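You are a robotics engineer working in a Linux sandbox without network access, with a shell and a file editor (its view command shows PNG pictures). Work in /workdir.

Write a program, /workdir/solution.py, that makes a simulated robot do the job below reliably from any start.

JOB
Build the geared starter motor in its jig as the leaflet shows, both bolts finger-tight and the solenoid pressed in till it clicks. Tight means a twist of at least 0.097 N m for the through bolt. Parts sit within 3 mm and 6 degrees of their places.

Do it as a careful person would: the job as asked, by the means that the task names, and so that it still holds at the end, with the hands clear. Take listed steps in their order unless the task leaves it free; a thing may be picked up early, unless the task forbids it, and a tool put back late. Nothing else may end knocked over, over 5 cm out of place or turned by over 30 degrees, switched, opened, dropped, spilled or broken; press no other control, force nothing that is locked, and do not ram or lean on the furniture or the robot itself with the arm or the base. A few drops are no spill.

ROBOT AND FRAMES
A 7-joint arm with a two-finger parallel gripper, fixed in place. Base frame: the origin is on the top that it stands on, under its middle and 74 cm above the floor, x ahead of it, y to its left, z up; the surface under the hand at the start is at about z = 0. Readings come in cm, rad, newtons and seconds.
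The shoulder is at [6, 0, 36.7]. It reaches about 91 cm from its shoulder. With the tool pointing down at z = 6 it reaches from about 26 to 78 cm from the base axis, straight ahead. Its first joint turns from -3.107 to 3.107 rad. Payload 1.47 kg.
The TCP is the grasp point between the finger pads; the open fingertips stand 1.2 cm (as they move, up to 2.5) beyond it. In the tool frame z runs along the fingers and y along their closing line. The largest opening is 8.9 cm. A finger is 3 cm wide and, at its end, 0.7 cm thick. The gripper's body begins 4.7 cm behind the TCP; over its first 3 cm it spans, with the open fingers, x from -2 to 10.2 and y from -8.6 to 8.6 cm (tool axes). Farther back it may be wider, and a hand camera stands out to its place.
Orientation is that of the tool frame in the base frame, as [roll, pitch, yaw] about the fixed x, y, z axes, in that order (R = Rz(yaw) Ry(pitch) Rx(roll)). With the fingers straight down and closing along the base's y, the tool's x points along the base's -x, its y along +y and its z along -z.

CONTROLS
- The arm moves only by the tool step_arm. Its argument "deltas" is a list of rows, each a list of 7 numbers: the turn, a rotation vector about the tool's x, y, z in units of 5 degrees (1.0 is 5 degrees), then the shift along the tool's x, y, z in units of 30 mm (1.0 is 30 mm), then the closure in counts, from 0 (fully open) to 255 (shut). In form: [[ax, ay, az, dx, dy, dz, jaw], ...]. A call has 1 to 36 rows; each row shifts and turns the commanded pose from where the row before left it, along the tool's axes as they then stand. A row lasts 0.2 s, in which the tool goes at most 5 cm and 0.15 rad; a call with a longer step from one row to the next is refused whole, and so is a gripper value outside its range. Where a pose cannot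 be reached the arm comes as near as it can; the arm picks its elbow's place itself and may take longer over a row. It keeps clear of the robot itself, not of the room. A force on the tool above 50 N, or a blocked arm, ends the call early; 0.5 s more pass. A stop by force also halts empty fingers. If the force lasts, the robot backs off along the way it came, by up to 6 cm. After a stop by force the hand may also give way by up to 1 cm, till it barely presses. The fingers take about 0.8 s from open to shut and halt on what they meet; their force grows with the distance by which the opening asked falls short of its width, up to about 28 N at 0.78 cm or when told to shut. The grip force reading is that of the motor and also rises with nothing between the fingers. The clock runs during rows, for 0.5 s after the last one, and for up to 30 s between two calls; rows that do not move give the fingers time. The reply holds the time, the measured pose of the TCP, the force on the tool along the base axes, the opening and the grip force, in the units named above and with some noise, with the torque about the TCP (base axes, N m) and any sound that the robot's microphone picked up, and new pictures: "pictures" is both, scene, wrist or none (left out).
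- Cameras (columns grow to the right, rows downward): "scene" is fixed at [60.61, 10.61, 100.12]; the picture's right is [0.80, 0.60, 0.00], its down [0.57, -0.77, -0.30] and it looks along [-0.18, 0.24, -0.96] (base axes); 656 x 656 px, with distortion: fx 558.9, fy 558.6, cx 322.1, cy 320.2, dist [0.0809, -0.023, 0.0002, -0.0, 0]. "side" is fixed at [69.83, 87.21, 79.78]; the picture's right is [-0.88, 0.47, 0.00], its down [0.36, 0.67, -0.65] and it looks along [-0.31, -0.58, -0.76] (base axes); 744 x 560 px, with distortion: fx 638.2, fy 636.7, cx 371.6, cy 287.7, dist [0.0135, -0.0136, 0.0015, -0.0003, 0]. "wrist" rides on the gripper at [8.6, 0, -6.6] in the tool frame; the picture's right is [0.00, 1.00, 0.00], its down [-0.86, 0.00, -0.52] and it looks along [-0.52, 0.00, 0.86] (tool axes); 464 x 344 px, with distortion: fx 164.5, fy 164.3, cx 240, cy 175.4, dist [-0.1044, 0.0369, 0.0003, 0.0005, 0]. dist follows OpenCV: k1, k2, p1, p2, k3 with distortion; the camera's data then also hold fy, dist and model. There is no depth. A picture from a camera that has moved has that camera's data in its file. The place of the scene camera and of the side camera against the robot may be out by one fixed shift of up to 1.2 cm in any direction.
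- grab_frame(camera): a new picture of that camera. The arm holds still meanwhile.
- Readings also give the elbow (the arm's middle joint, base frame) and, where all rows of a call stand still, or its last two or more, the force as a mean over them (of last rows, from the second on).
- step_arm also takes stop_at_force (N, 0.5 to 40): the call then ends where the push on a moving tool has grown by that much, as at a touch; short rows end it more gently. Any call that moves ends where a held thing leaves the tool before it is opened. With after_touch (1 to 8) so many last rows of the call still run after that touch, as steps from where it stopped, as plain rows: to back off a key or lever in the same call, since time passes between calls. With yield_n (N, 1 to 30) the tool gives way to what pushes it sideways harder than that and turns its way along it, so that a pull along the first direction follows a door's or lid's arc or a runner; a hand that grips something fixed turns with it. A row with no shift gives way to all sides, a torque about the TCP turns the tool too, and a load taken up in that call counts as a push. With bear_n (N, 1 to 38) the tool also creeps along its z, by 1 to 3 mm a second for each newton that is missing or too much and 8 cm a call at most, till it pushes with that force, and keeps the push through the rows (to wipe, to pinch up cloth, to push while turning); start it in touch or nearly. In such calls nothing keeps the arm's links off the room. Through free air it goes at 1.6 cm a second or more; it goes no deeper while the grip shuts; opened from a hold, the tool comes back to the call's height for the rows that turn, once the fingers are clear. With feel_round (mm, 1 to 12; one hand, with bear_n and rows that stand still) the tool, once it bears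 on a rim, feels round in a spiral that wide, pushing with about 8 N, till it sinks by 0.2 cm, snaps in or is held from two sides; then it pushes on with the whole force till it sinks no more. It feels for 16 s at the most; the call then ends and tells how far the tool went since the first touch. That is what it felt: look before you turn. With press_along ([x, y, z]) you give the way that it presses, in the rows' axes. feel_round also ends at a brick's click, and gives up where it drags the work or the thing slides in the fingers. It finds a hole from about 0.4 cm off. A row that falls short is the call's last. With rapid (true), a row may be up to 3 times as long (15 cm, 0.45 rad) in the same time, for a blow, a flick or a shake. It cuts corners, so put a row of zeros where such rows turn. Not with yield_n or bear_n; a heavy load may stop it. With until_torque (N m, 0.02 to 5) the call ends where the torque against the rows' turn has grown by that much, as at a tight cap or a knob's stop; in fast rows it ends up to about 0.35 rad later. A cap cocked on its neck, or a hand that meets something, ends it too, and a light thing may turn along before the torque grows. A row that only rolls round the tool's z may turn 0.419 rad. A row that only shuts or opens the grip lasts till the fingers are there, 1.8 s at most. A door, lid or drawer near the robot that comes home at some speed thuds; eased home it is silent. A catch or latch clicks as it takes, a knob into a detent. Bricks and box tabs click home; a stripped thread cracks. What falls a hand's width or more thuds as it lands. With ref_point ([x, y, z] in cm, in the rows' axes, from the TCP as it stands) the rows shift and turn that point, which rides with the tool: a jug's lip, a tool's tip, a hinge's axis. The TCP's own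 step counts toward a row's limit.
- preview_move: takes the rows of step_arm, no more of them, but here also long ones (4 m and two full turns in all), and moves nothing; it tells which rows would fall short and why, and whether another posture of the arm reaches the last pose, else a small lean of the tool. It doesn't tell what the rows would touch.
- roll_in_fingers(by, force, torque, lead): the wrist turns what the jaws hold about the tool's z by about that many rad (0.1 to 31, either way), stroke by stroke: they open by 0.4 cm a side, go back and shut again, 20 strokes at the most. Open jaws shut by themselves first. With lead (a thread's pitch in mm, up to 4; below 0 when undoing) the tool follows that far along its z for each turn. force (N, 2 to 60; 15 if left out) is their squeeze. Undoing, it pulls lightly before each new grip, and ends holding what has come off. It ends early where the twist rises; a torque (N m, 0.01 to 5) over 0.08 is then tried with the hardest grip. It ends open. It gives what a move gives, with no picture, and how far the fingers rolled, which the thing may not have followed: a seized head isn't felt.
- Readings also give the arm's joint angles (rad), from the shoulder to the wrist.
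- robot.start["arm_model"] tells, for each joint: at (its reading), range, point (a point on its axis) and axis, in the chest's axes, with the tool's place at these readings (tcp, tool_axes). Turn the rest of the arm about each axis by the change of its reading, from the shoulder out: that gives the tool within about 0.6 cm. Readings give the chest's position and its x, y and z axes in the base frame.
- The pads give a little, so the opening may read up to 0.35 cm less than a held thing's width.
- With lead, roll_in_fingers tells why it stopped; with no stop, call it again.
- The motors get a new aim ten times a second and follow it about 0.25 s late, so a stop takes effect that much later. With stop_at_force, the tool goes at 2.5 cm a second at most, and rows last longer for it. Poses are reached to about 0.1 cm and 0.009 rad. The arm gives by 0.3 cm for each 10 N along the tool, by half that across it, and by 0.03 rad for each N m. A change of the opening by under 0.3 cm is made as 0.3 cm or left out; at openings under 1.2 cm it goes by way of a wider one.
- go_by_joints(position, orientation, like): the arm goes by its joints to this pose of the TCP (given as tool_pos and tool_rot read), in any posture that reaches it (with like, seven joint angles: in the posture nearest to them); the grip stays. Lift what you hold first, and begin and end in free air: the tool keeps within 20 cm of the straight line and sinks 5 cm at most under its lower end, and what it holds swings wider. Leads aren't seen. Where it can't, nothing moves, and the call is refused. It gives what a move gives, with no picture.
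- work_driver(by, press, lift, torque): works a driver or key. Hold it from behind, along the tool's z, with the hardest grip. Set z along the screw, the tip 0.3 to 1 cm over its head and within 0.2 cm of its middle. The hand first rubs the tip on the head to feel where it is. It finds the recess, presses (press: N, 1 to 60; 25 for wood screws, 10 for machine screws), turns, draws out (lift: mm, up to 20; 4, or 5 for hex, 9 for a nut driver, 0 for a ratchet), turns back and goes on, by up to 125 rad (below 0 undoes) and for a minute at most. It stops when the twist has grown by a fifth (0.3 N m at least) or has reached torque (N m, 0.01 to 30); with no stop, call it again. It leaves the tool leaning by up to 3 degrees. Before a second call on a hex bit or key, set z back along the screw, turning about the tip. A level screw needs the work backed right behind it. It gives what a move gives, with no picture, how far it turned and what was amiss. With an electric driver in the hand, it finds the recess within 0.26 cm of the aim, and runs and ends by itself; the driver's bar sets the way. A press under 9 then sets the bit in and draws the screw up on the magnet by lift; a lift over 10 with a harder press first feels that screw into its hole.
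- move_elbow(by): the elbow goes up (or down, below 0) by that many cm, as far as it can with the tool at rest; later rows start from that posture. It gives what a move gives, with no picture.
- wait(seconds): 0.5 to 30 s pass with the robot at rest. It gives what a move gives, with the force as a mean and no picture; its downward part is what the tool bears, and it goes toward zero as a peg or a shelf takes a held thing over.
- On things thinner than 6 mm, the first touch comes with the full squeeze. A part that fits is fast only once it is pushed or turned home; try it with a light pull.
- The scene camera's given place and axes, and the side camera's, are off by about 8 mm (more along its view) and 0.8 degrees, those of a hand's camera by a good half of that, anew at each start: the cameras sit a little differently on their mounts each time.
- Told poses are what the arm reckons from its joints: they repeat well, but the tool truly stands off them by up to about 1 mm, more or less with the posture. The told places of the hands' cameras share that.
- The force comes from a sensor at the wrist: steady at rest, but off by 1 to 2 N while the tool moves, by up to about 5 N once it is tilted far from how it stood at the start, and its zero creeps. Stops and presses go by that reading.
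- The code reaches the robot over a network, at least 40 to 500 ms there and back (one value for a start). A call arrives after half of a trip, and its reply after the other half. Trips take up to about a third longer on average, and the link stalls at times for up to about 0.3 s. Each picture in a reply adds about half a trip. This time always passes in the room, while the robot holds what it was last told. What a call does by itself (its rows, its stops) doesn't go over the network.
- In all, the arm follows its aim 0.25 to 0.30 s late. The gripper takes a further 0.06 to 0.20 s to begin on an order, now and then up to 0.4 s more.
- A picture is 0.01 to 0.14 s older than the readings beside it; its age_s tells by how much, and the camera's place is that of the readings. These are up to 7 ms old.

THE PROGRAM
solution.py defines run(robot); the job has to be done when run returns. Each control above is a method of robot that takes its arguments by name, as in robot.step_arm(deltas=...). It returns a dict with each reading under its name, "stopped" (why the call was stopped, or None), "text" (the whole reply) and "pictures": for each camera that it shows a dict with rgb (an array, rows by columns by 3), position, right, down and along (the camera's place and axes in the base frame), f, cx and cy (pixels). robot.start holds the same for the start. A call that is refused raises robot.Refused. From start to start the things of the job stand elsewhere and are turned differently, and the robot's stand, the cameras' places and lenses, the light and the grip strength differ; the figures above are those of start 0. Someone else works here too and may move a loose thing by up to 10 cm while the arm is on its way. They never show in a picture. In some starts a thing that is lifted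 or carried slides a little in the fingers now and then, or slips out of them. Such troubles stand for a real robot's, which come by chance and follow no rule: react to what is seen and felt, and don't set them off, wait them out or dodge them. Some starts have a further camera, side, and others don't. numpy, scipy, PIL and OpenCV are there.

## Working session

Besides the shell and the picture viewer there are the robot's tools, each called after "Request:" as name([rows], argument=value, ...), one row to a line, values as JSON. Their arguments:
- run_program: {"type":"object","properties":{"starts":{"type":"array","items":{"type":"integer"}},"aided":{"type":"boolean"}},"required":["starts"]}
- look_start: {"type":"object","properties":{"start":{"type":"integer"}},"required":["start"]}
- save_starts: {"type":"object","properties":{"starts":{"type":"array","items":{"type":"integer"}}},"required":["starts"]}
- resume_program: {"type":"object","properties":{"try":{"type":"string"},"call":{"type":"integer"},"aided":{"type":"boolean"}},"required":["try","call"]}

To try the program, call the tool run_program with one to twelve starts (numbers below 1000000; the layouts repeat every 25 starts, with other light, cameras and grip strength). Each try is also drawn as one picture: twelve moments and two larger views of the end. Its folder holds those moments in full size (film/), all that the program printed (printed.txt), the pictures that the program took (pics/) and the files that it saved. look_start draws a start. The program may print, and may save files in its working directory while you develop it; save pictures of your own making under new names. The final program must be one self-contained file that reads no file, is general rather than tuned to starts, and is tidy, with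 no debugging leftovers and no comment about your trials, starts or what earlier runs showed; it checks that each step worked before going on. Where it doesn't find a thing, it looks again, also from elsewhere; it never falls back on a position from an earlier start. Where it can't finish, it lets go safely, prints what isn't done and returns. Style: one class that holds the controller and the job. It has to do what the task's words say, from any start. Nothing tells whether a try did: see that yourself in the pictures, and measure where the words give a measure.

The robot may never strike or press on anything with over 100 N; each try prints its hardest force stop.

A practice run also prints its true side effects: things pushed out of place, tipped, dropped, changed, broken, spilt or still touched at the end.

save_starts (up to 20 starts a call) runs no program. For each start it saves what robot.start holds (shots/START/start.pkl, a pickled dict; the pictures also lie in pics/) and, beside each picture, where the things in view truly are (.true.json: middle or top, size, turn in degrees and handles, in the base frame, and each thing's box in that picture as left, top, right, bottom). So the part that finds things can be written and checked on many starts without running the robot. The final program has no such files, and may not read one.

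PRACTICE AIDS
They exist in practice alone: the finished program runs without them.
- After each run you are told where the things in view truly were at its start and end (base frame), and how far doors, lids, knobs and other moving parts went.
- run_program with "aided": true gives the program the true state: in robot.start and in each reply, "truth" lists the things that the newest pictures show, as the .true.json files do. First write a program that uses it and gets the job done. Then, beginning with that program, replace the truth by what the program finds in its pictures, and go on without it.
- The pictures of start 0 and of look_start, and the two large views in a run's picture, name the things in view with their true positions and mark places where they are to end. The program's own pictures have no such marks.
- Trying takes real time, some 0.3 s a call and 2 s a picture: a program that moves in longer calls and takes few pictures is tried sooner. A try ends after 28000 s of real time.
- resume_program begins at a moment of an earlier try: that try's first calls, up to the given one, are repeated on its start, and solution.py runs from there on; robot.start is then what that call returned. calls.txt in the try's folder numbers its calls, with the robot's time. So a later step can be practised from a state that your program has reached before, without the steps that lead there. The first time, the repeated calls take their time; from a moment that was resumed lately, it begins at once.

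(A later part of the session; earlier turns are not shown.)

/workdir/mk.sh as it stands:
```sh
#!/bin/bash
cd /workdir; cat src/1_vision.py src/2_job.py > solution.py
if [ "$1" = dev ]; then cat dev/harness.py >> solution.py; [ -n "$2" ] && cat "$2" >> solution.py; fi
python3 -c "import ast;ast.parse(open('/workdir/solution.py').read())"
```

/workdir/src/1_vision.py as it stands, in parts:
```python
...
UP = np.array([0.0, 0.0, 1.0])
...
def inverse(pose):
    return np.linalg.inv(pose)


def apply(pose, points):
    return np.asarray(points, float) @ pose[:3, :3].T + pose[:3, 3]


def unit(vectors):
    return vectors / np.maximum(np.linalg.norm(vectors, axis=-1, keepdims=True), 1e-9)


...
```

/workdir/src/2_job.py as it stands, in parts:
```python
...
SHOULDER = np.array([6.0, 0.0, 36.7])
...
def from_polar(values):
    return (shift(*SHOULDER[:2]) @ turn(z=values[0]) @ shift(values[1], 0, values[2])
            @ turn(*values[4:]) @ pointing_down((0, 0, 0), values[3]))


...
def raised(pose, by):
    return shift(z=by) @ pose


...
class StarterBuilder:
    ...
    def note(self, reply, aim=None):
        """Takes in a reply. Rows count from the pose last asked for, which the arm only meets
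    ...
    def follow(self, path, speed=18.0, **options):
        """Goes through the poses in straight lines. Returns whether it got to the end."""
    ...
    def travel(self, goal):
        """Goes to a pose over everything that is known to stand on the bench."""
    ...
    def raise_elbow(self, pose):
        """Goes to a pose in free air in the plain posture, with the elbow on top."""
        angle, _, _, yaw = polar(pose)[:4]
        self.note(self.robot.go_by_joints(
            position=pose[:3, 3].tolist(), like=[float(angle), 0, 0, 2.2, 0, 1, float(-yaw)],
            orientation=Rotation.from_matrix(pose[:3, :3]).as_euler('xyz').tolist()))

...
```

```bash
cd /workdir; cat > dev/sum.sh <<'E'
#!/bin/bash
# sum.sh 015 016 ... : short digest of runs
for r in "$@"; do for d in /workdir/runs/${r}_*; do echo "### $(basename $d)"
grep -E "^!!|^LOOSE|^Trying|^Not|^== (search|set_up)|REFUSED|heard|left the|^END|Error|^  File|hardest at .* stopped" $d/printed.txt | grep -v "^LOOSE + \[('end cover.*('brush plate" | sed 's/  */ /g' | cut -c1-${W:-230} | head -${N:-14}
echo "gaps $(grep GAP $d/printed.txt | awk '{printf "%s ",$2}') | probes $(awk '/^== place/{n=0} /stop=8/{n++} /GAP/{printf "%d ",n}' $d/printed.txt)"
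done; done
E
chmod +x dev/sum.sh; dev/sum.sh 015 016 017 018
```

```text
### 015_start1
 #70 t152.0 step delt=7 p [37.16, 8.05, 12.73] F [0.2, 0.3, -0.1] Tz 0.01 w 0.0 21.0 e 65 stopped in row 5: the held thing left the tool; the commanded pose is now the measured one
!! TROUBLE in place : the arm was stopped on its way
Trying again, as the arm was stopped on its way.
LOOSE + [('planet gear', 34.9, 11.9, 0.0, 0.0, 0.0, 0.0, 1.87)] - []
!! TROUBLE in place : the planet gear 3 does not go into its seat
Trying again, as the planet gear 3 does not go into its seat.
LOOSE + [] - [('solenoid', 61.0, 11.2, 4.1, 0.0, 0.0, 45.1, 0.9)]
== search through bolt 1 after call 230
!! TROUBLE in search : the through bolt 1 was not found
Trying again, as the through bolt 1 was not found.
== search through bolt 1 after call 241
!! TROUBLE in search : the through bolt 1 was not found
Trying again, as the through bolt 1 was not found.
== search through bolt 1 after call 252
gaps -0.1 -0.0 0.1 0.91 0.04 -0.23 -0.15 -0.0 -0.08 -0.12 -0.14 -0.16  | probes 1 1 1 11 12 10 1 1 1 2 1 1 
### 015_start2
!! TROUBLE in pick : the planet gear 3 is not seen clearly
Trying again, as the planet gear 3 is not seen clearly.
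!! TROUBLE in pick : the planet gear 3 is not seen clearly
Trying again, as the planet gear 3 is not seen clearly.
!! TROUBLE in pick : the planet gear 3 is not seen clearly
Trying again, as the planet gear 3 is not seen clearly.
!! TROUBLE in pick : the planet gear 3 is not seen clearly
Trying again, as the planet gear 3 is not seen clearly.
!! CRASH
 File "solution.py", line 1372, in _main
 File "solution.py", line 1267, in build
 File "solution.py", line 1194, in install
END cpu 88
gaps -0.08 -0.05 0.02  | probes 1 1 1 
### 015_start3
!! CRASH
 File "solution.py", line 1372, in _main
 File "solution.py", line 1261, in build
 File "solution.py", line 838, in calibrate_hand_camera
END cpu 6
gaps  | probes 
### 015_start4
LOOSE + [] - [('solenoid', 38.4, 4.4, 4.1, 0.0, 0.0, 134.9, 0.9)]
!! TROUBLE in pick : the planet gear 2 is not between the fingers
Trying again, as the planet gear 2 is not between the fingers.
!! TROUBLE in pick : the planet gear 2 is not between the fingers
Trying again, as the planet gear 2 is not between the fingers.
!! TROUBLE in pick : the planet gear 2 is not between the fingers
Trying again, as the planet gear 2 is not between the fingers.
!! TROUBLE in pick : the planet gear 2 is not between the fingers
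Trying again, as the planet gear 2 is not between the fingers.
!! CRASH
 File "solution.py", line 1372, in _main
 File "solution.py", line 1267, in build
 File "solution.py", line 1194, in install
END cpu 16
gaps -0.03 -0.02  | probes 1 1 
### 016_*
gaps  | probes 
### 017_*
gaps  | probes 
### 018_*
gaps  | probes grep: /workdir/runs/016_*/printed.txt: No such file or directory
grep: /workdir/runs/016_*/printed.txt: No such file or directory
awk: fatal: cannot open file `/workdir/runs/016_*/printed.txt' for reading: No such file or directory
grep: /workdir/runs/017_*/printed.txt: No such file or directory
grep: /workdir/runs/017_*/printed.txt: No such file or directory
awk: fatal: cannot open file `/workdir/runs/017_*/printed.txt' for reading: No such file or directory
grep: /workdir/runs/018_*/printed.txt: No such file or directory
grep: /workdir/runs/018_*/printed.txt: No such file or directory
awk: fatal: cannot open file `/workdir/runs/018_*/printed.txt' for reading: No such file or directory
```

```bash
cd /workdir && cat > dev/seg.sh <<'E'
#!/bin/bash
# seg.sh 015_start1 from to : log between calls
awk -v a="$2" -v b="$3" '/^  #/{n=substr($1,2)+0} n>=a && n<=b' /workdir/runs/$1/printed.txt | sed 's/  */ /g; s/\[ /[/g; s/; the commanded pose.*//' | cut -c1-${W:-170}
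E
chmod +x dev/seg.sh; dev/seg.sh 015_start3 1 20 | grep -v "^ #.*pict" | grep -v "fit jig 0.[0-3]"; echo; dev/seg.sh 015_start2 55 66;  echo; dev/seg.sh 015_start4 43 52
```

```text
 #1 t0.8 step delt=1 p [44.01, -20.3, 36.09] F [0.1, 0.1, -0.2] Tz 0.0 w 8.88 0.0 e 66
 #2 grab_frame {'camera': 'scene'}
 #3 t5.7 step delt=18 p [22.1, -34.11, 35.96] F [0.1, 0.1, 0.1] Tz -0.01 w 8.88 0.1 e 66
 #4 t6.7 go_b p [22.1, -34.13, 35.98] F [0.2, 0.1, 0.2] Tz -0.01 w 8.88 0.1 e 66
 #5 t9.2 step delt=7 p [17.15, -21.21, 37.92] F [0.4, 0.3, 0.1] Tz 0.0 w 8.88 0.1 e 59
 #6 grab_frame {'camera': 'scene'}
LOOSE + [('end cover', 17.7, -68.3, 0.0, 0.0, 0.0, 162.2, 0.78), ('brush plate', 35.0, -51.6, 0.0, 0.0, 0.0, 116.0, 0.69), ('gear shield', 31.3, -66.6, 0.0, 0.0, 0.0, 0.0
 #7 t17.8 step delt=19 p [21.1, -35.9, 22.01] F [0.2, 0.1, -0.2] Tz 0.0 w 8.88 0.0 e 66
 fit jig 0.52 [23.77 -35.46 -0.17 0. 0. -90.24] d [0.07 -0.02 -0.17] 
 #9 t20.5 step delt=6 p [19.43, -38.46, 12.99] F [0.0, 0.1, -0.1] Tz -0.01 w 8.88 0.1 e 64
 fit jig 0.49 [23.73 -35.53 -0.15 0. 0. -90.17] d [0.02 -0.04 -0.15] 
 #11 t24.7 step delt=13 p [22.08, -34.14, 12.98] F [0.1, 0.1, 0.2] Tz -0.01 w 8.88 0.0 e 65
 fit jig 0.51 [24.07 -36.1 -0.1 0. 0. -90.18] d [-0.01 0.03 -0.1 ] 
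 #13 t27.9 step delt=8 p [19.24, -28.84, 21.97] F [0.1, 0.3, -0.1] Tz 0.0 w 8.88 0.0 e 66
 fit jig 0.52 [23.94 -36.39 -0.1 0. 0. -90.14] d [0.03 -0.02 -0.1 ] 
 #15 t31.0 step delt=8 p [23.09, -29.33, 13.03] F [0.0, 0.1, 0.2] Tz 0.0 w 8.88 0.1 e 66
 fit jig 0.45 [23.57 -36.52 -0.15 0. 0. -90.17] d [-0.02 0.08 -0.15] 
 #17 t35.2 step delt=13 p [22.05, -34.17, 13.05] F [0.2, 0.1, 0.0] Tz 0.0 w 8.88 0.1 e 65
 fit jig 0.54 [23.05 -36.1 -0.13 0. 0. -90.2 ] d [-0.05 -0.1 -0.13] 
 #19 t38.0 step delt=6 p [28.11, -34.44, 22.01] F [0.2, 0.1, 0.0] Tz -0.01 w 8.88 0.0 e 66
 fit jig 0.57 [23.03 -36.11 -0.13 0. 0. -90.12] d [0.02 -0.11 -0.13] 
 fit jig 0.44 [19.47 -36.1 -0.12 0. 0. -90.11] d [-0.01 0.04 -0.12] 
!! CRASH
 File "solution.py", line 1372, in _main
 def _main(b): b.build()
 File "solution.py", line 1261, in build
 self.calibrate_hand_camera()
 File "solution.py", line 838, in calibrate_hand_camera
 raise Trouble('the hand camera does not see the jig')
<run_path>.Trouble: the hand camera does not see the jig

END cpu 6
 

 #55 t128.5 step delt=6 p [39.79, -11.47, 8.86] F [-0.8, -0.2, -0.2] Tz 0.0 w 1.65 28.1 e 57
== place planet gear 2 after call 55
 #56 t132.2 step delt=14 p [41.15, 4.66, 12.32] F [-0.8, 0.0, 0.1] Tz 0.01 w 1.65 28.0 e 54
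 #57 t133.3 step delt=1 pict=wrist p [41.15, 4.65, 12.32] F [-0.6, -0.2, -0.4] Tz 0.01 w 1.65 28.1 e 54
 fit planet gear 0.66 [41.5 5.23 9.58 -0.04 0.09 74.98] d [0.01 0.01 -0. ] truth [41.5, 5.2, 10.1] foot 9.5 yaw -175.0 tilt 0
 fit planet gear 0.72 [41.53 5.25 9.67 -3.78 2.63 75. ] d [0.03 0.02 0. ] truth [41.5, 5.2, 10.1] foot 9.5 yaw -175.0 tilt 0
 in hand [0.69 0.02 -2.73 -0.16 -0.2 18.61]
 fit jig 0.90 [41.74 6.4 0.01 0. 0. 45.23] d [-0.11 -0.04 -0.05] 
 fit ? 0.72 [41.78 6.42 1. 0. 0. 46.25] d [0.04 0.02 -0.01] 
 carrier 1.0 [166.0]
 #58 t135.0 step delt=2 p [41.05, 4.54, 11.33] F [-0.4, 0.1, -0.3] Tz 0.0 w 1.65 28.3 e 53
 #59 t138.3 step delt=12 stop=8 p [41.05, 4.52, 9.76] F [-0.9, -0.2, 0.4] Tz 0.01 w 1.65 28.0 e 53 stopped in row 12
 GAP 0.02 off [0. 0.01]
 #60 t139.8 step delt=2 p [41.05, 4.53, 9.76] F [-0.7, 0.2, -0.1] Tz 0.01 w 2.52 0.1 e 53
 #61 t141.4 step delt=4 p [41.03, 4.52, 12.52] F [-0.6, -0.1, 0.3] Tz -0.01 w 2.52 0.2 e 54
 #62 t142.5 step delt=1 pict=wrist p [41.03, 4.51, 12.51] F [-0.7, 0.0, 0.0] Tz 0.0 w 2.52 0.1 e 54
 fit jig 0.91 [41.79 6.41 -0.03 0. 0. 45.23] d [0.04 0.01 -0.04] 
 fit planet gear 0.95 [41.45 5.11 6.98 -0.26 0.03 75.23] d [0. 0.01 0.01] truth [41.4, 5.1, 7.5] foot 7.0 yaw -175.0 tilt 0
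 SEEN planet gear 2 [-1.16 -0.67 7.01 -0.16 0.21 30. ] 0.95
== pick planet gear 3 after call 62
 grasp [0.468 38.354 2.957 1.82 0.203 0.052 -0. ]
 #63 t147.2 step delt=14 p [41.15, 7.72, 12.53] F [-0.6, -0.2, -0.1] Tz 0.0 w 3.25 0.0 e 37 out of reach, approached as far as the arm can: row 5 (row 5: joint 7 at its e
 #64 t148.3 step delt=1 pict=wrist p [41.14, 7.71, 12.53] F [-0.8, 0.3, 0.1] Tz 0.01 w 3.25 0.0 e 37
 fit planet gear 0.90 [40.6 16.91 0. 0. 0. -0.19] d [0.03 -0.04 0. ] truth [40.6, 16.9, 0.5] foot 0.0 yaw 21.0 tilt 0
 grasp [0.467 38.383 2.957 1.82 0.203 0.052 -0. ]
 #65 t152.8 step delt=11 p [41.19, 7.7, 12.49] F [-0.7, -0.2, 0.1] Tz 0.0 w 3.25 0.1 e 34 out of reach, approached as far as the arm can: row 2 (row 2: joint 6, 7 at its 
 #66 t153.9 step delt=1 pict=wrist p [41.19, 7.7, 12.49] F [-0.6, -0.1, -0.1] Tz 0.0 w 3.25 0.1 e 34
 fit planet gear 0.90 [40.6 16.91 0. 0. 0. -0.19] d [0.04 -0.04 0. ] truth [40.6, 16.9, 0.5] foot 0.0 yaw 21.0 tilt 0
 grasp [0.467 38.396 2.957 1.82 0.203 0.052 -0. ]

 #43 t106.8 step delt=1 pict=wrist p [45.16, -15.21, 12.15] F [0.1, 0.4, 0.3] Tz 0.0 w 1.64 28.2 e 62
 fit planet gear 0.81 [44.42 -15.31 9.41 -0.21 0.21 -165.24] d [-0.02 -0. -0. ] truth [44.4, -15.3, 9.9] foot 9.4 yaw -42.0 tilt 0
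 fit planet gear 0.81 [44.54 -15.29 9.36 0.29 -4.09 -165.23] d [-0.05 0. 0.03] truth [44.4, -15.3, 9.9] foot 9.4 yaw -42.0 tilt 0
 in hand [0.72 0. -2.74 -0.02 0.17 8.48]
 fit jig 0.92 [43.1 -14.88 0.01 0. 0. 134.88] d [-0.01 0. 0.02] 
 fit ? 0.69 [43.08 -14.9 1. 0. 0. 15.16] d [-0.02 -0.01 -0. ] 
 carrier 0.3 [135.0]
 #44 t108.5 step delt=2 p [45.16, -15.15, 11.29] F [-0.2, 0.3, 0.1] Tz 0.0 w 1.64 28.6 e 61
 #45 t111.9 step delt=12 stop=8 p [45.19, -15.13, 9.73] F [-0.7, 0.3, 0.4] Tz 0.0 w 1.64 27.4 e 61 stopped in row 12
 GAP -0.02 off [0.06 0.02]
 #46 t113.6 step delt=2 p [45.2, -15.13, 9.72] F [-0.5, 0.1, 0.0] Tz 0.01 w 2.52 0.0 e 61
 #47 t115.3 step delt=4 p [45.07, -15.11, 12.44] F [-0.1, 0.5, 0.2] Tz 0.0 w 2.52 0.0 e 62
 #48 t116.4 step delt=1 pict=wrist p [45.1, -15.13, 12.45] F [0.0, 0.5, 0.2] Tz 0.0 w 2.52 0.1 e 62
 fit jig 0.94 [43.09 -14.88 0. 0. 0. 134.88] d [-0.01 0. -0.01] 
 fit planet gear 0.76 [44.41 -15.23 7.05 -0.02 0.09 -165.12] d [0.02 0. 0.05] truth [44.5, -15.2, 7.5] foot 7.0 yaw -42.0 tilt 0
 SEEN planet gear 1 [-1.18 -0.69 7.05 0.08 -0.05 60. ] 0.76
== pick planet gear 2 after call 48
 grasp [-0.219 30.81 2.699 2.629 0. -0. 0. ]
 #49 t125.9 step delt=36 p [37.75, -7.88, 12.51] F [0.0, 0.4, 0.1] Tz 0.0 w 3.24 0.1 e 66
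 #50 t128.4 step delt=8 p [36.07, -6.69, 12.36] F [0.1, 0.1, 0.2] Tz 0.0 w 3.24 0.1 e 66
 #51 t129.5 step delt=1 pict=wrist p [36.07, -6.7, 12.36] F [0.1, -0.1, 0.3] Tz 0.01 w 3.24 0.1 e 66
 fit planet gear 1.00 [35.49 -6.22 0. 0. 0. -0.52] d [0.04 -0.05 0. ] truth [35.6, -6.2, 0.5] foot 0.0 yaw 166.0 tilt 0
LOOSE + [] - [('solenoid', 38.4, 4.4, 4.1, 0.0, 0.0, 134.9, 0.9)]
 grasp [-0.219 30.749 2.699 2.629 0. -0. 0. ]
 #52 t136.0 step delt=21 stop=5 p [36.02, -6.75, 2.85] F [0.1, 0.3, -0.1] Tz 0.01 w 3.24 0.0 e 62
```

```bash
cd /workdir && dev/seg.sh 015_start1 66 90;  echo; dev/seg.sh 015_start1 228 231
```

```text
 #66 t145.7 step delt=1 pict=wrist p [29.14, 7.68, 2.92] F [0.1, -0.2, 0.4] Tz 0.0 w 3.2 0.1 e 61
 fit planet gear 0.72 [29.96 7.27 0.01 0. 0. 0.62] d [-0.04 0.01 0.01] truth [30.0, 7.2, 0.5] foot 0.0 yaw 167.0 tilt 0
 fit planet gear 0.84 [30. 7.25 0.03 0. 0. 0.62] d [-0.01 -0. 0.03] truth [30.0, 7.2, 0.5] foot 0.0 yaw 167.0 tilt 0
 #67 t147.2 step delt=2 p [29.13, 7.68, 2.92] F [0.0, -0.4, 0.1] Tz 0.01 w 1.63 28.0 e 61
 #68 t148.0 step delt=1 pict=wrist p [29.13, 7.68, 2.92] F [0.1, -0.2, 0.2] Tz 0.01 w 1.63 27.7 e 61
 fit planet gear 0.73 [29.94 7.23 0.03 -0.01 -0.02 0.62] d [-0.05 -0.02 -0. ] truth [30.0, 7.2, 0.5] foot 0.0 yaw 167.0 tilt 0
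 #69 t150.2 step delt=6 p [29.2, 7.69, 8.92] F [-0.1, -0.3, 0.0] Tz -0.01 w 1.63 28.3 e 66
== place planet gear 3 after call 69
 #70 t152.0 step delt=7 p [37.16, 8.05, 12.73] F [0.2, 0.3, -0.1] Tz 0.01 w 0.0 21.0 e 65 stopped in row 5: the held thing left the tool
!! TROUBLE in place : the arm was stopped on its way
Trying again, as the arm was stopped on its way.
== recover after call 70
 #71 t153.5 step delt=2 p [37.14, 8.04, 12.72] F [0.2, 0.0, -0.1] Tz 0.01 w 1.09 0.1 e 65
 #72 t155.5 step delt=7 p [37.17, 8.06, 20.16] F [0.3, -0.1, -0.1] Tz 0.0 w 1.09 0.0 e 62
 #73 t156.3 step delt=1 pict=wrist p [37.18, 8.03, 20.12] F [0.4, -0.1, -0.3] Tz -0.01 w 1.09 0.0 e 62
LOOSE + [('planet gear', 34.9, 11.9, 0.0, 0.0, 0.0, 0.0, 1.87)] - []
== pick planet gear 3 after call 73
 grasp [0.406 30.977 2.957 2.08 0.183 0.102 -0. ]
 #74 t165.3 step delt=29 p [34.41, 12.3, 12.18] F [-0.2, -0.5, -0.4] Tz -0.01 w 3.2 0.1 e 48
 #75 t166.1 step delt=1 pict=wrist p [34.41, 12.29, 12.19] F [-0.1, -0.4, -0.4] Tz -0.01 w 3.2 0.1 e 48
 fit planet gear 1.00 [34.79 12.01 0. 0. 0. 0. ] d [0.03 -0.03 0. ] truth [34.8, 11.9, 0.5] foot 0.0 yaw -111.0 tilt 180
 grasp [0.409 30.94 2.957 2.08 0.183 0.102 -0. ]
 #76 t172.8 step delt=20 stop=5 p [34.35, 12.36, 2.8] F [-0.2, -0.1, -0.4] Tz 0.0 w 3.2 0.0 e 44
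 #77 t173.6 step delt=1 pict=wrist p [34.35, 12.35, 2.8] F [0.0, -0.1, -0.4] Tz 0.0 w 3.2 0.0 e 44
 fit planet gear 0.81 [34.81 11.99 -0. 0. 0. 0. ] d [0.02 -0.01 -0. ] truth [34.8, 11.9, 0.5] foot 0.0 yaw -111.0 tilt 180
 fit planet gear 0.88 [34.79 12.01 0.02 0. 0. 0. ] d [0. 0. 0.02] truth [34.8, 11.9, 0.5] foot 0.0 yaw -111.0 tilt 180
 #78 t175.1 step delt=2 p [34.36, 12.36, 2.83] F [0.2, 0.4, 0.8] Tz 0.01 w 1.56 28.1 e 44
 #79 t176.0 step delt=1 pict=wrist p [34.36, 12.35, 2.83] F [0.3, 0.4, 0.9] Tz 0.01 w 1.56 28.1 e 44
 fit planet gear 0.77 [34.82 12.03 0.02 -0.01 -0.05 -0. ] d [0.03 0.02 0. ] truth [34.8, 12.0, 0.5] foot 0.0 yaw -111.0 tilt 180
 #80 t177.9 step delt=6 p [34.31, 12.34, 8.86] F [0.0, 0.0, -1.0] Tz 0.01 w 1.56 28.1 e 47
== place planet gear 3 after call 80
 #81 t179.8 step delt=6 p [40.45, 7.82, 12.21] F [-0.1, -0.1, -0.5] Tz 0.0 w 1.56 28.1 e 48
 #82 t180.6 step delt=1 pict=wrist p [40.46, 7.84, 12.23] F [0.1, -0.4, -0.4] Tz 0.0 w 1.56 27.4 e 48
 fit planet gear 0.77 [40.79 7.42 9.43 -0.13 -0.11 -14.84] d [-0.04 0.02 0.01] truth [40.8, 7.4, 9.9] foot 9.4 yaw -125.0 tilt 180
 fit planet gear 0.77 [40.72 7.52 9.57 0.39 0.32 -14.83] d [-0.01 -0.01 0.03] truth [40.8, 7.4, 9.9] foot 9.4 yaw -125.0 tilt 180
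 in hand [-1.1 -0. -2.63 -0.03 12.26 -142.78]
 fit jig 0.97 [41.75 6.43 0.04 0. 0. 44.97] d [0.01 -0. 0.04] 
 fit ? 0.35 [41.75 6.44 1.03 0. 0. -94.98] d [-0.01 0. -0. ] 
 carrier -20.0 [45.0]
 #83 t182.0 step delt=2 p [40.87, 8.04, 11.35] F [0.3, -0.7, -0.6] Tz 0.01 w 1.56 27.9 e 47
 #84 t184.0 step delt=13 stop=8 p [40.85, 8.12, 10.78] F [-0.4, -0.4, 0.2] Tz 0.0 w 1.56 27.9 e 47 stopped in row 7
 #85 t185.0 step delt=2 p [40.97, 8.05, 11.11] F [0.0, -0.7, -0.9] Tz 0.0 w 1.56 28.0 e 47
 #86 t186.5 step delt=11 stop=8 p [40.96, 8.12, 10.78] F [0.2, -0.7, 0.6] Tz 0.0 w 1.56 27.7 e 47 stopped in row 4
 #87 t187.5 step delt=2 p [40.86, 8.17, 11.09] F [0.4, -0.3, -0.2] Tz 0.01 w 1.56 27.9 e 47
 #88 t189.1 step delt=11 stop=8 p [40.84, 8.21, 10.77] F [-0.1, -0.5, 0.4] Tz 0.0 w 1.56 27.8 e 47 stopped in row 5
 #89 t190.1 step delt=2 p [40.82, 8.04, 11.1] F [0.1, -0.4, -0.3] Tz -0.01 w 1.56 27.7 e 47
 #90 t191.7 step delt=11 stop=8 p [40.82, 8.04, 10.77] F [0.1, -0.1, 0.3] Tz 0.01 w 1.56 28.4 e 47 stopped in row 5

 #228 t457.7 step delt=1 pict=wrist p [63.36, 22.23, 17.01] F [-0.3, -0.9, 0.4] Tz 0.01 w 2.72 0.1 e 55
 fit through bolt 0.52 [63.5 22.16 0. 0. 0. 81.9 ] d [-0.04 -0.03 0. ] truth [63.4, 22.2, 6.3] foot 0.0 yaw 45.0 tilt 0
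 grasp [0.468 59.217 14.242 -0.748 -0. 0. 0. ]
 #229 t459.6 step delt=5 p [58.9, 26.77, 17.07] F [-0.4, -0.5, -0.3] Tz 0.01 w 2.72 0.0 e 56
 #230 t460.4 step delt=1 pict=wrist p [58.9, 26.75, 17.06] F [-0.5, -0.5, -0.3] Tz 0.01 w 2.72 0.0 e 56
 fit through bolt 0.55 [58.91 26.68 -0. 0. 0. 162.09] d [-0.08 -0.02 -0. ] truth [58.9, 26.7, 6.3] foot 0.0 yaw 45.0 tilt 0
== search through bolt 1 after call 230
 #231 t464.5 step delt=16 p [29.65, 4.24, 38.03] F [0.0, -0.4, -0.3] Tz 0.0 w 2.72 0.1 e 56
```

```bash
cd /workdir/dev && Z=1.4 python3 show.py 015_start3 10 015_start1 82 228 015_start4 53; cd ..; W=400 dev/seg.sh 015_start2 63 63 | head -1; grep -o "^  #[0-9]* .* e [0-9]*" runs/015_start2/printed.txt | awk '{printf "%s:%s ",$1,$NF}' | cut -c1-700
```

```text
 #63 t147.2 step delt=14 p [41.15, 7.72, 12.53] F [-0.6, -0.2, -0.1] Tz 0.0 w 3.25 0.0 e 37 out of reach, approached as far as the arm can: row 5 (row 5: joint 7 at its end (1 is at the shoulder); short by 1.0 cm and 0.105 rad)
#1:66 #3:66 #4:66 #5:60 #7:66 #8:66 #9:64 #10:64 #11:65 #12:65 #13:65 #14:65 #15:66 #16:66 #17:65 #18:65 #19:66 #20:66 #21:56 #22:56 #23:53 #24:53 #25:53 #26:53 #27:56 #28:66 #29:66 #30:66 #31:64 #32:64 #33:65 #34:65 #35:62 #36:62 #37:56 #38:56 #39:56 #40:56 #41:60 #42:64 #43:64 #44:64 #45:63 #46:63 #47:65 #48:65 #49:59 #50:59 #51:54 #52:54 #53:54 #54:54 #55:57 #56:54 #57:54 #58:53 #59:53 #60:53 #61:54 #62:54 #63:37 #64:37 #65:34 #66:34 #67:37 #68:37 #69:34 #70:34 #71:34 #72:34 #73:34 #74:34 #75:40 #76:40 #77:39 #78:39 #79:39 #80:39 #81:39 #82:39 #83:39 #84:39 #85:39 #86:39 #87:39 #88:39 #89:39 #90:39 #91:39 #92:39 #93:39 #94:39 #95:39 #96:39 #97:39 #98:39 #99:39 #100:39 #101:39 #102:39 #103
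```

View /workdir/dev/a.png

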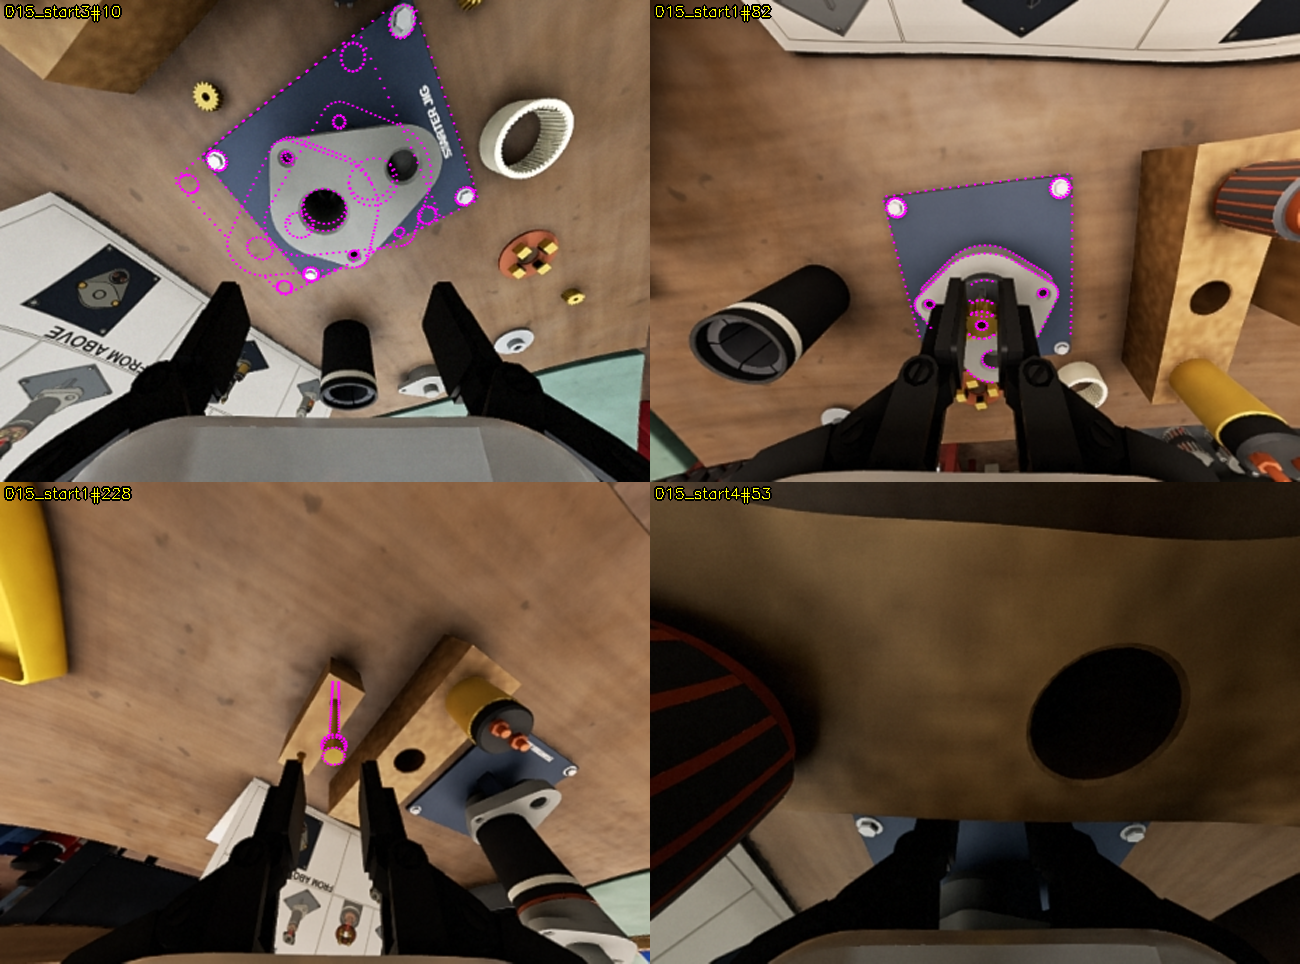

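```bash
cd /workdir
cat > dev/x.py <<'E'
def _sw(b):
    inward = unit(apply(inverse(b.tool), SHOULDER) * (1, 1, 0)); w = unit(apply(b.tool, 7.6 * inward - 24.7 * UP)-SHOULDER)
    e=np.array(b.reply['elbow'])-SHOULDER; side=unit(np.cross(UP,w)); return np.degrees(np.arctan2(e@side,e@np.cross(w,side)))
def _main(b):
    b.robot=b.robot.r
    b.follow([raised(b.tool, max(0, 36 - b.tool[2, 3]))])
    P=lambda a,r,z,y,l=0: from_polar([a,r,z,y,0,l,0])
    b.travel(P(-.1,38,36,0))
    for mode in (0,1):
        b.travel(P(-.1,38,30,0));b.raise_elbow(P(-.1,38,30,0))
        for g in ((-.1,38,17,2.3),(-.4,62,17,0),(-.1,38,17,-2.3),(-.5,22,17,0),(-.1,38,17,2),(0.1,60,17,2.6),(-.1,38,17,0),(-.4,76,17,0,-.4),(-.1,38,17,0,-.4),(.1,30,17,-2.6),(-.1,38,17,1)):
            b.travel(P(*g));t=b.reply['t'];p=b.tool
            print(mode,g,'sw',round(_sw(b)),np.round(b.reply['joint angles'],1),'SHORT'*('out of reach' in b.reply['text']),end=' ')
            if mode and abs(_sw(b))>12:
                try:
                    b.note(b.robot.move_elbow(by=30));print('->',round(_sw(b)),np.round(b.reply['joint angles'],1)[:3],round(b.reply['t']-t,1),(b.tool[:3,3]-p[:3,3]).round(2),end='')
                except Exception as e: print(e,end='')
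            print()
    print(b.reply['text'])
E
./mk.sh dev dev/x.py
```

```text
(no output)
```

Request:
run_program(starts=[2], aided=true)

```text
start 2: the program ran to its end; ended at 129 s after 32 calls; force stops 0; side effects: none; picture: runs/016_start2/film.png
truly, at the start (base frame, cm): drive shaft middle [65.1, 2.4, 3.5], turned 170.0 degrees; planet gear middle [55.3, 7.0, 0.5], turned 93.0 degrees; planet gear middle [40.4, -11.7, 0.5], turned 110.0 degrees; planet gear middle [40.6, 16.9, 0.5], turned 21.0 degrees; ring gear middle [30.7, -16.9, 1.2], turned -149.0 degrees; gear shield middle [35.4, -23.8, 0.7], turned 58.0 degrees; armature middle [50.0, 22.2, 7.6], turned 45.0 degrees; field casing middle [21.0, -8.3, 4.1], turned 131.0 degrees; brush plate middle [48.1, -8.8, 0.7], turned -76.0 degrees; end cover middle [11.8, -20.2, 1.6], turned -172.0 degrees; through bolt middle [63.4, 22.2, 6.3], turned 45.0 degrees; through bolt middle [58.9, 26.7, 6.3], turned 45.0 degrees; solenoid middle [61.0, 11.1, 7.9], turned 45.0 degrees; leaflet middle [31.1, 31.3, 13.3], turned 42.0 degrees
truly, at the end (base frame, cm): drive shaft middle [65.1, 2.4, 3.5], turned 170.0 degrees; planet gear middle [55.3, 7.0, 0.5], turned 93.0 degrees; planet gear middle [40.4, -11.7, 0.5], turned 110.0 degrees; planet gear middle [40.6, 16.9, 0.5], turned 21.0 degrees; ring gear middle [30.7, -16.9, 1.2], turned -149.0 degrees; gear shield middle [35.4, -23.8, 0.7], turned 58.0 degrees; armature middle [50.0, 22.2, 7.6], turned 45.0 degrees; field casing middle [21.0, -8.3, 4.1], turned 131.0 degrees; brush plate middle [48.1, -8.8, 0.7], turned -76.0 degrees; end cover middle [11.8, -20.2, 1.6], turned -172.0 degrees; through bolt middle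 [63.4, 22.2, 6.3], turned 45.0 degrees; through bolt middle [58.9, 26.7, 6.3], turned 45.0 degrees; solenoid middle [61.0, 11.1, 7.9], turned 45.0 degrees; leaflet middle [31.1, 31.3, 13.3], turned 42.0 degrees
```

```bash
cd /workdir; sed 's/  */ /g' runs/016_start2/printed.txt | cut -c1-220 | head -24
```

```text
0 (-0.1, 38, 17, 2.3) sw 0 [ 0.1 -0. -0.2 2.6 0. 0.6 -2.3] 
0 (-0.4, 62, 17, 0) sw 23 [ 0. 0.8 -0.5 1.5 0.4 1. -0.2] 
0 (-0.1, 38, 17, -2.3) sw 5 [ 1.6 0.1 -1.7 2.6 0.2 0.6 2.2] 
0 (-0.5, 22, 17, 0) sw 16 [ 2.3 0.7 -2.6 3.1 0.5 0.7 -0.3] 
0 (-0.1, 38, 17, 2) sw 0 [ 2.4 0. -2.5 2.6 0. 0.6 -2. ] 
0 (0.1, 60, 17, 2.6) sw -28 [ 2.7 -0.7 -2.5 1.6 -0.5 1. -2.3] 
0 (-0.1, 38, 17, 0) sw 0 [ 2.4 0. -2.5 2.6 0. 0.6 0. ] 
0 (-0.4, 76, 17, 0, -0.4) sw -27 [ 2.4 -1. -2.7 1.2 -0.6 0.6 0.3] 
0 (-0.1, 38, 17, 0, -0.4) sw -19 [ 1.1 -0.3 -1.5 2.7 -1.4 0.2 1.1] 
0 (0.1, 30, 17, -2.6) sw -16 [ 0.9 -0.4 -0.9 2.8 -0.5 0.6 3. ] 
0 (-0.1, 38, 17, 1) sw -48 [ 1.5 -0.8 -1.6 2.5 -1. 1. -0.3] 
1 (-0.1, 38, 17, 2.3) sw 0 [ 0.1 -0. -0.2 2.6 -0. 0.6 -2.3] 
1 (-0.4, 62, 17, 0) sw 23 [ 0. 0.8 -0.5 1.5 0.4 1. -0.3] -> 15 [-0.1 0.7 -0.4] 1.3 [ 0.01 -0.05 0.05]
1 (-0.1, 38, 17, -2.3) sw 0 [ 0.7 -0. -0.8 2.6 -0. 0.6 2.3] 
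1 (-0.5, 22, 17, 0) sw -37 [ 0.2 -0.9 -1. 3. -0.9 1. 0.6] -> -13 [-0.2 -0.7 -0.4] 1.6 [ 0.02 -0.01 0.01]
1 (-0.1, 38, 17, 2) sw 0 [ 0.7 -0. -0.8 2.6 -0. 0.6 -2. ] 
1 (0.1, 60, 17, 2.6) sw 18 [ 0.5 0.7 -0.5 1.7 0.4 0.9 -2.8] -> 12 [ 0.4 0.6 -0.3] 1.2 [ 0. -0.1 0.07]
1 (-0.1, 38, 17, 0) sw -1 [ 0.9 -0. -1. 2.6 -0. 0.6 0. ] 
1 (-0.4, 76, 17, 0, -0.4) sw 35 [-0. 1.1 -0.6 1.2 0.8 0.7 -0.4] -> 20 [-0.2 1. -0.4] 1.5 [0. 0.04 0.02]
1 (-0.1, 38, 17, 0, -0.4) sw -2 [ 0.1 -0.1 -0.3 2.9 -0.3 -0.1 0.2] 
1 (0.1, 30, 17, -2.6) sw 4 [-0.2 -0.3 0.3 2.8 0.1 0.6 2.5] 
1 (-0.1, 38, 17, 1) sw 0 [ 0. -0. -0.1 2.6 -0. 0.6 -1. ] 
t: 129.2
tool_pos: [43.85, -3.77, 17.09]
```

```bash
cd /workdir/dev && O=0 Z=5 C=3 CROP=200,150,280,240 python3 show.py 015_start1 66 77 75; cd ..; dev/seg.sh 015_start1 118 146 | grep -vE "delt=2 p"
```

```text
 #118 t243.3 step delt=1 pict=wrist p [40.36, 7.78, 12.55] F [0.4, -0.1, -0.6] Tz 0.01 w 1.56 28.2 e 49
 fit planet gear 0.81 [40.81 7.46 9.54 0.05 -0.1 -0.01] d [0. 0.02 0. ] truth [40.8, 7.4, 10.0] foot 9.5 yaw -110.0 tilt 180
 fit planet gear 0.93 [40.96 7.34 9.31 -0.84 -1.24 -0.01] d [0.05 -0.02 -0.04] truth [40.8, 7.4, 10.0] foot 9.5 yaw -110.0 tilt 180
 in hand [-1.4 -0.01 -3.02 -0.08 13.52 -142.21]
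 fit jig 0.97 [41.75 6.45 0.03 0. 0. 45.05] d [-0. 0.02 -0.01] 
 fit ? 0.36 [41.75 6.45 1.03 0. 0. -91.19] d [-0. 0. -0.] 
 carrier -16.2 [45.0]
 #119 t244.4 step delt=1 p [40.54, 8.05, 11.88] F [0.1, -0.9, -0.4] Tz -0.01 w 1.56 27.7 e 48
 #120 t246.9 step delt=13 stop=8 p [40.63, 8.09, 11.01] F [0.1, -0.2, -0.3] Tz 0.01 w 1.56 28.3 e 48 stopped in row 10
 #122 t249.4 step delt=10 stop=8 p [40.76, 8.17, 11.0] F [-0.7, -0.9, 2.8] Tz 0.0 w 1.56 28.0 e 48 stopped in row 5
 #124 t251.8 step delt=9 stop=8 p [40.7, 8.18, 11.0] F [-0.7, -0.7, 2.6] Tz -0.01 w 1.56 27.9 e 48 stopped in row 4
 #126 t254.5 step delt=10 stop=8 p [40.58, 8.04, 11.0] F [-1.0, -1.4, 3.0] Tz -0.02 w 1.56 27.8 e 48 stopped in row 5
 #128 t257.3 step delt=9 stop=8 p [40.63, 7.89, 10.97] F [-0.4, -0.7, 0.1] Tz -0.02 w 1.56 28.0 e 48 stopped in row 6
 #130 t260.0 step delt=10 stop=8 p [40.84, 8.13, 10.98] F [-0.7, -1.1, 3.0] Tz 0.0 w 1.56 27.6 e 48 stopped in row 5
 #132 t262.8 step delt=9 stop=8 p [40.78, 8.27, 11.0] F [-0.6, -1.0, 2.4] Tz -0.01 w 1.56 27.9 e 48 stopped in row 5
 #134 t265.3 step delt=10 stop=8 p [40.58, 8.31, 10.98] F [-0.4, -1.2, 2.7] Tz -0.01 w 1.56 27.5 e 48 stopped in row 5
 #136 t268.0 step delt=9 stop=8 p [40.48, 8.12, 10.98] F [-0.7, -0.9, 2.7] Tz -0.01 w 1.56 28.0 e 48 stopped in row 5
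 #138 t271.6 step delt=9 stop=8 p [40.25, 7.6, 10.06] F [0.7, -0.2, 5.2] Tz 0.02 w 1.56 28.6 e 48
 GAP -0.23 off [-0.02 -0.2 ]
 #140 t274.7 step delt=4 p [40.14, 7.54, 12.62] F [0.4, -0.6, -0.5] Tz 0.0 w 2.41 0.0 e 49
 #141 t275.5 step delt=1 pict=wrist p [40.15, 7.56, 12.6] F [0.5, -0.6, -0.4] Tz 0.0 w 2.41 0.0 e 49
 fit jig 0.97 [41.75 6.43 0.01 0. 0. 44.99] d [-0.01 -0.02 -0.01] 
 fit planet gear 0.52 [40.73 7.34 6.99 -0.09 -0.07 -0.01] d [-0.06 -0.04 -0.02] truth [40.6, 7.3, 7.5] foot 7.0 yaw -110.0 tilt 180
 SEEN planet gear 3 [-0.07 1.36 6.98 -0.11 0.02 -45. ] 0.52
== pick ring gear after call 141
 grasp [0.027 53.184 2.902 2.094 0. -0. 0. ]
 #142 t278.9 step delt=9 p [59.22, 1.57, 11.94] F [0.5, -0.5, 0.1] Tz 0.01 w 6.94 0.1 e 48
 #143 t279.7 step delt=1 pict=wrist p [59.22, 1.55, 11.94] F [0.4, -0.3, 0.2] Tz 0.0 w 6.94 0.1 e 48
 fit ring gear 0.96 [59.09 1.53 -0. 0. 0. 0.62] d [0.03 -0.03 -0. ] truth [59.1, 1.4, 1.2] foot 0.0 yaw -130.0 tilt 0
LOOSE + [] - [('solenoid', 61.0, 11.2, 4.1, 0.0, 0.0, 45.1, 0.9)]
 grasp [0.029 53.115 2.902 2.094 0. -0. 0. ]
 #144 t285.2 step delt=20 stop=5 p [59.1, 1.48, 2.79] F [-0.1, -0.2, -0.5] Tz 0.01 w 6.94 0.0 e 44
 #145 t286.1 step delt=1 pict=wrist p [59.1, 1.47, 2.81] F [0.1, -0.4, -0.4] Tz 0.01 w 6.94 0.1 e 44
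 fit ring gear 0.90 [59.13 1.52 -0.05 0. 0. 0.62] d [0.03 -0.01 -0.05] truth [59.1, 1.4, 1.2] foot 0.0 yaw -130.0 tilt 0
 fit ring gear 0.95 [59.13 1.5 -0.07 0. 0. 0.62] d [0.03 -0.02 -0.07] truth [59.1, 1.4, 1.2] foot 0.0 yaw -130.0 tilt 0
```

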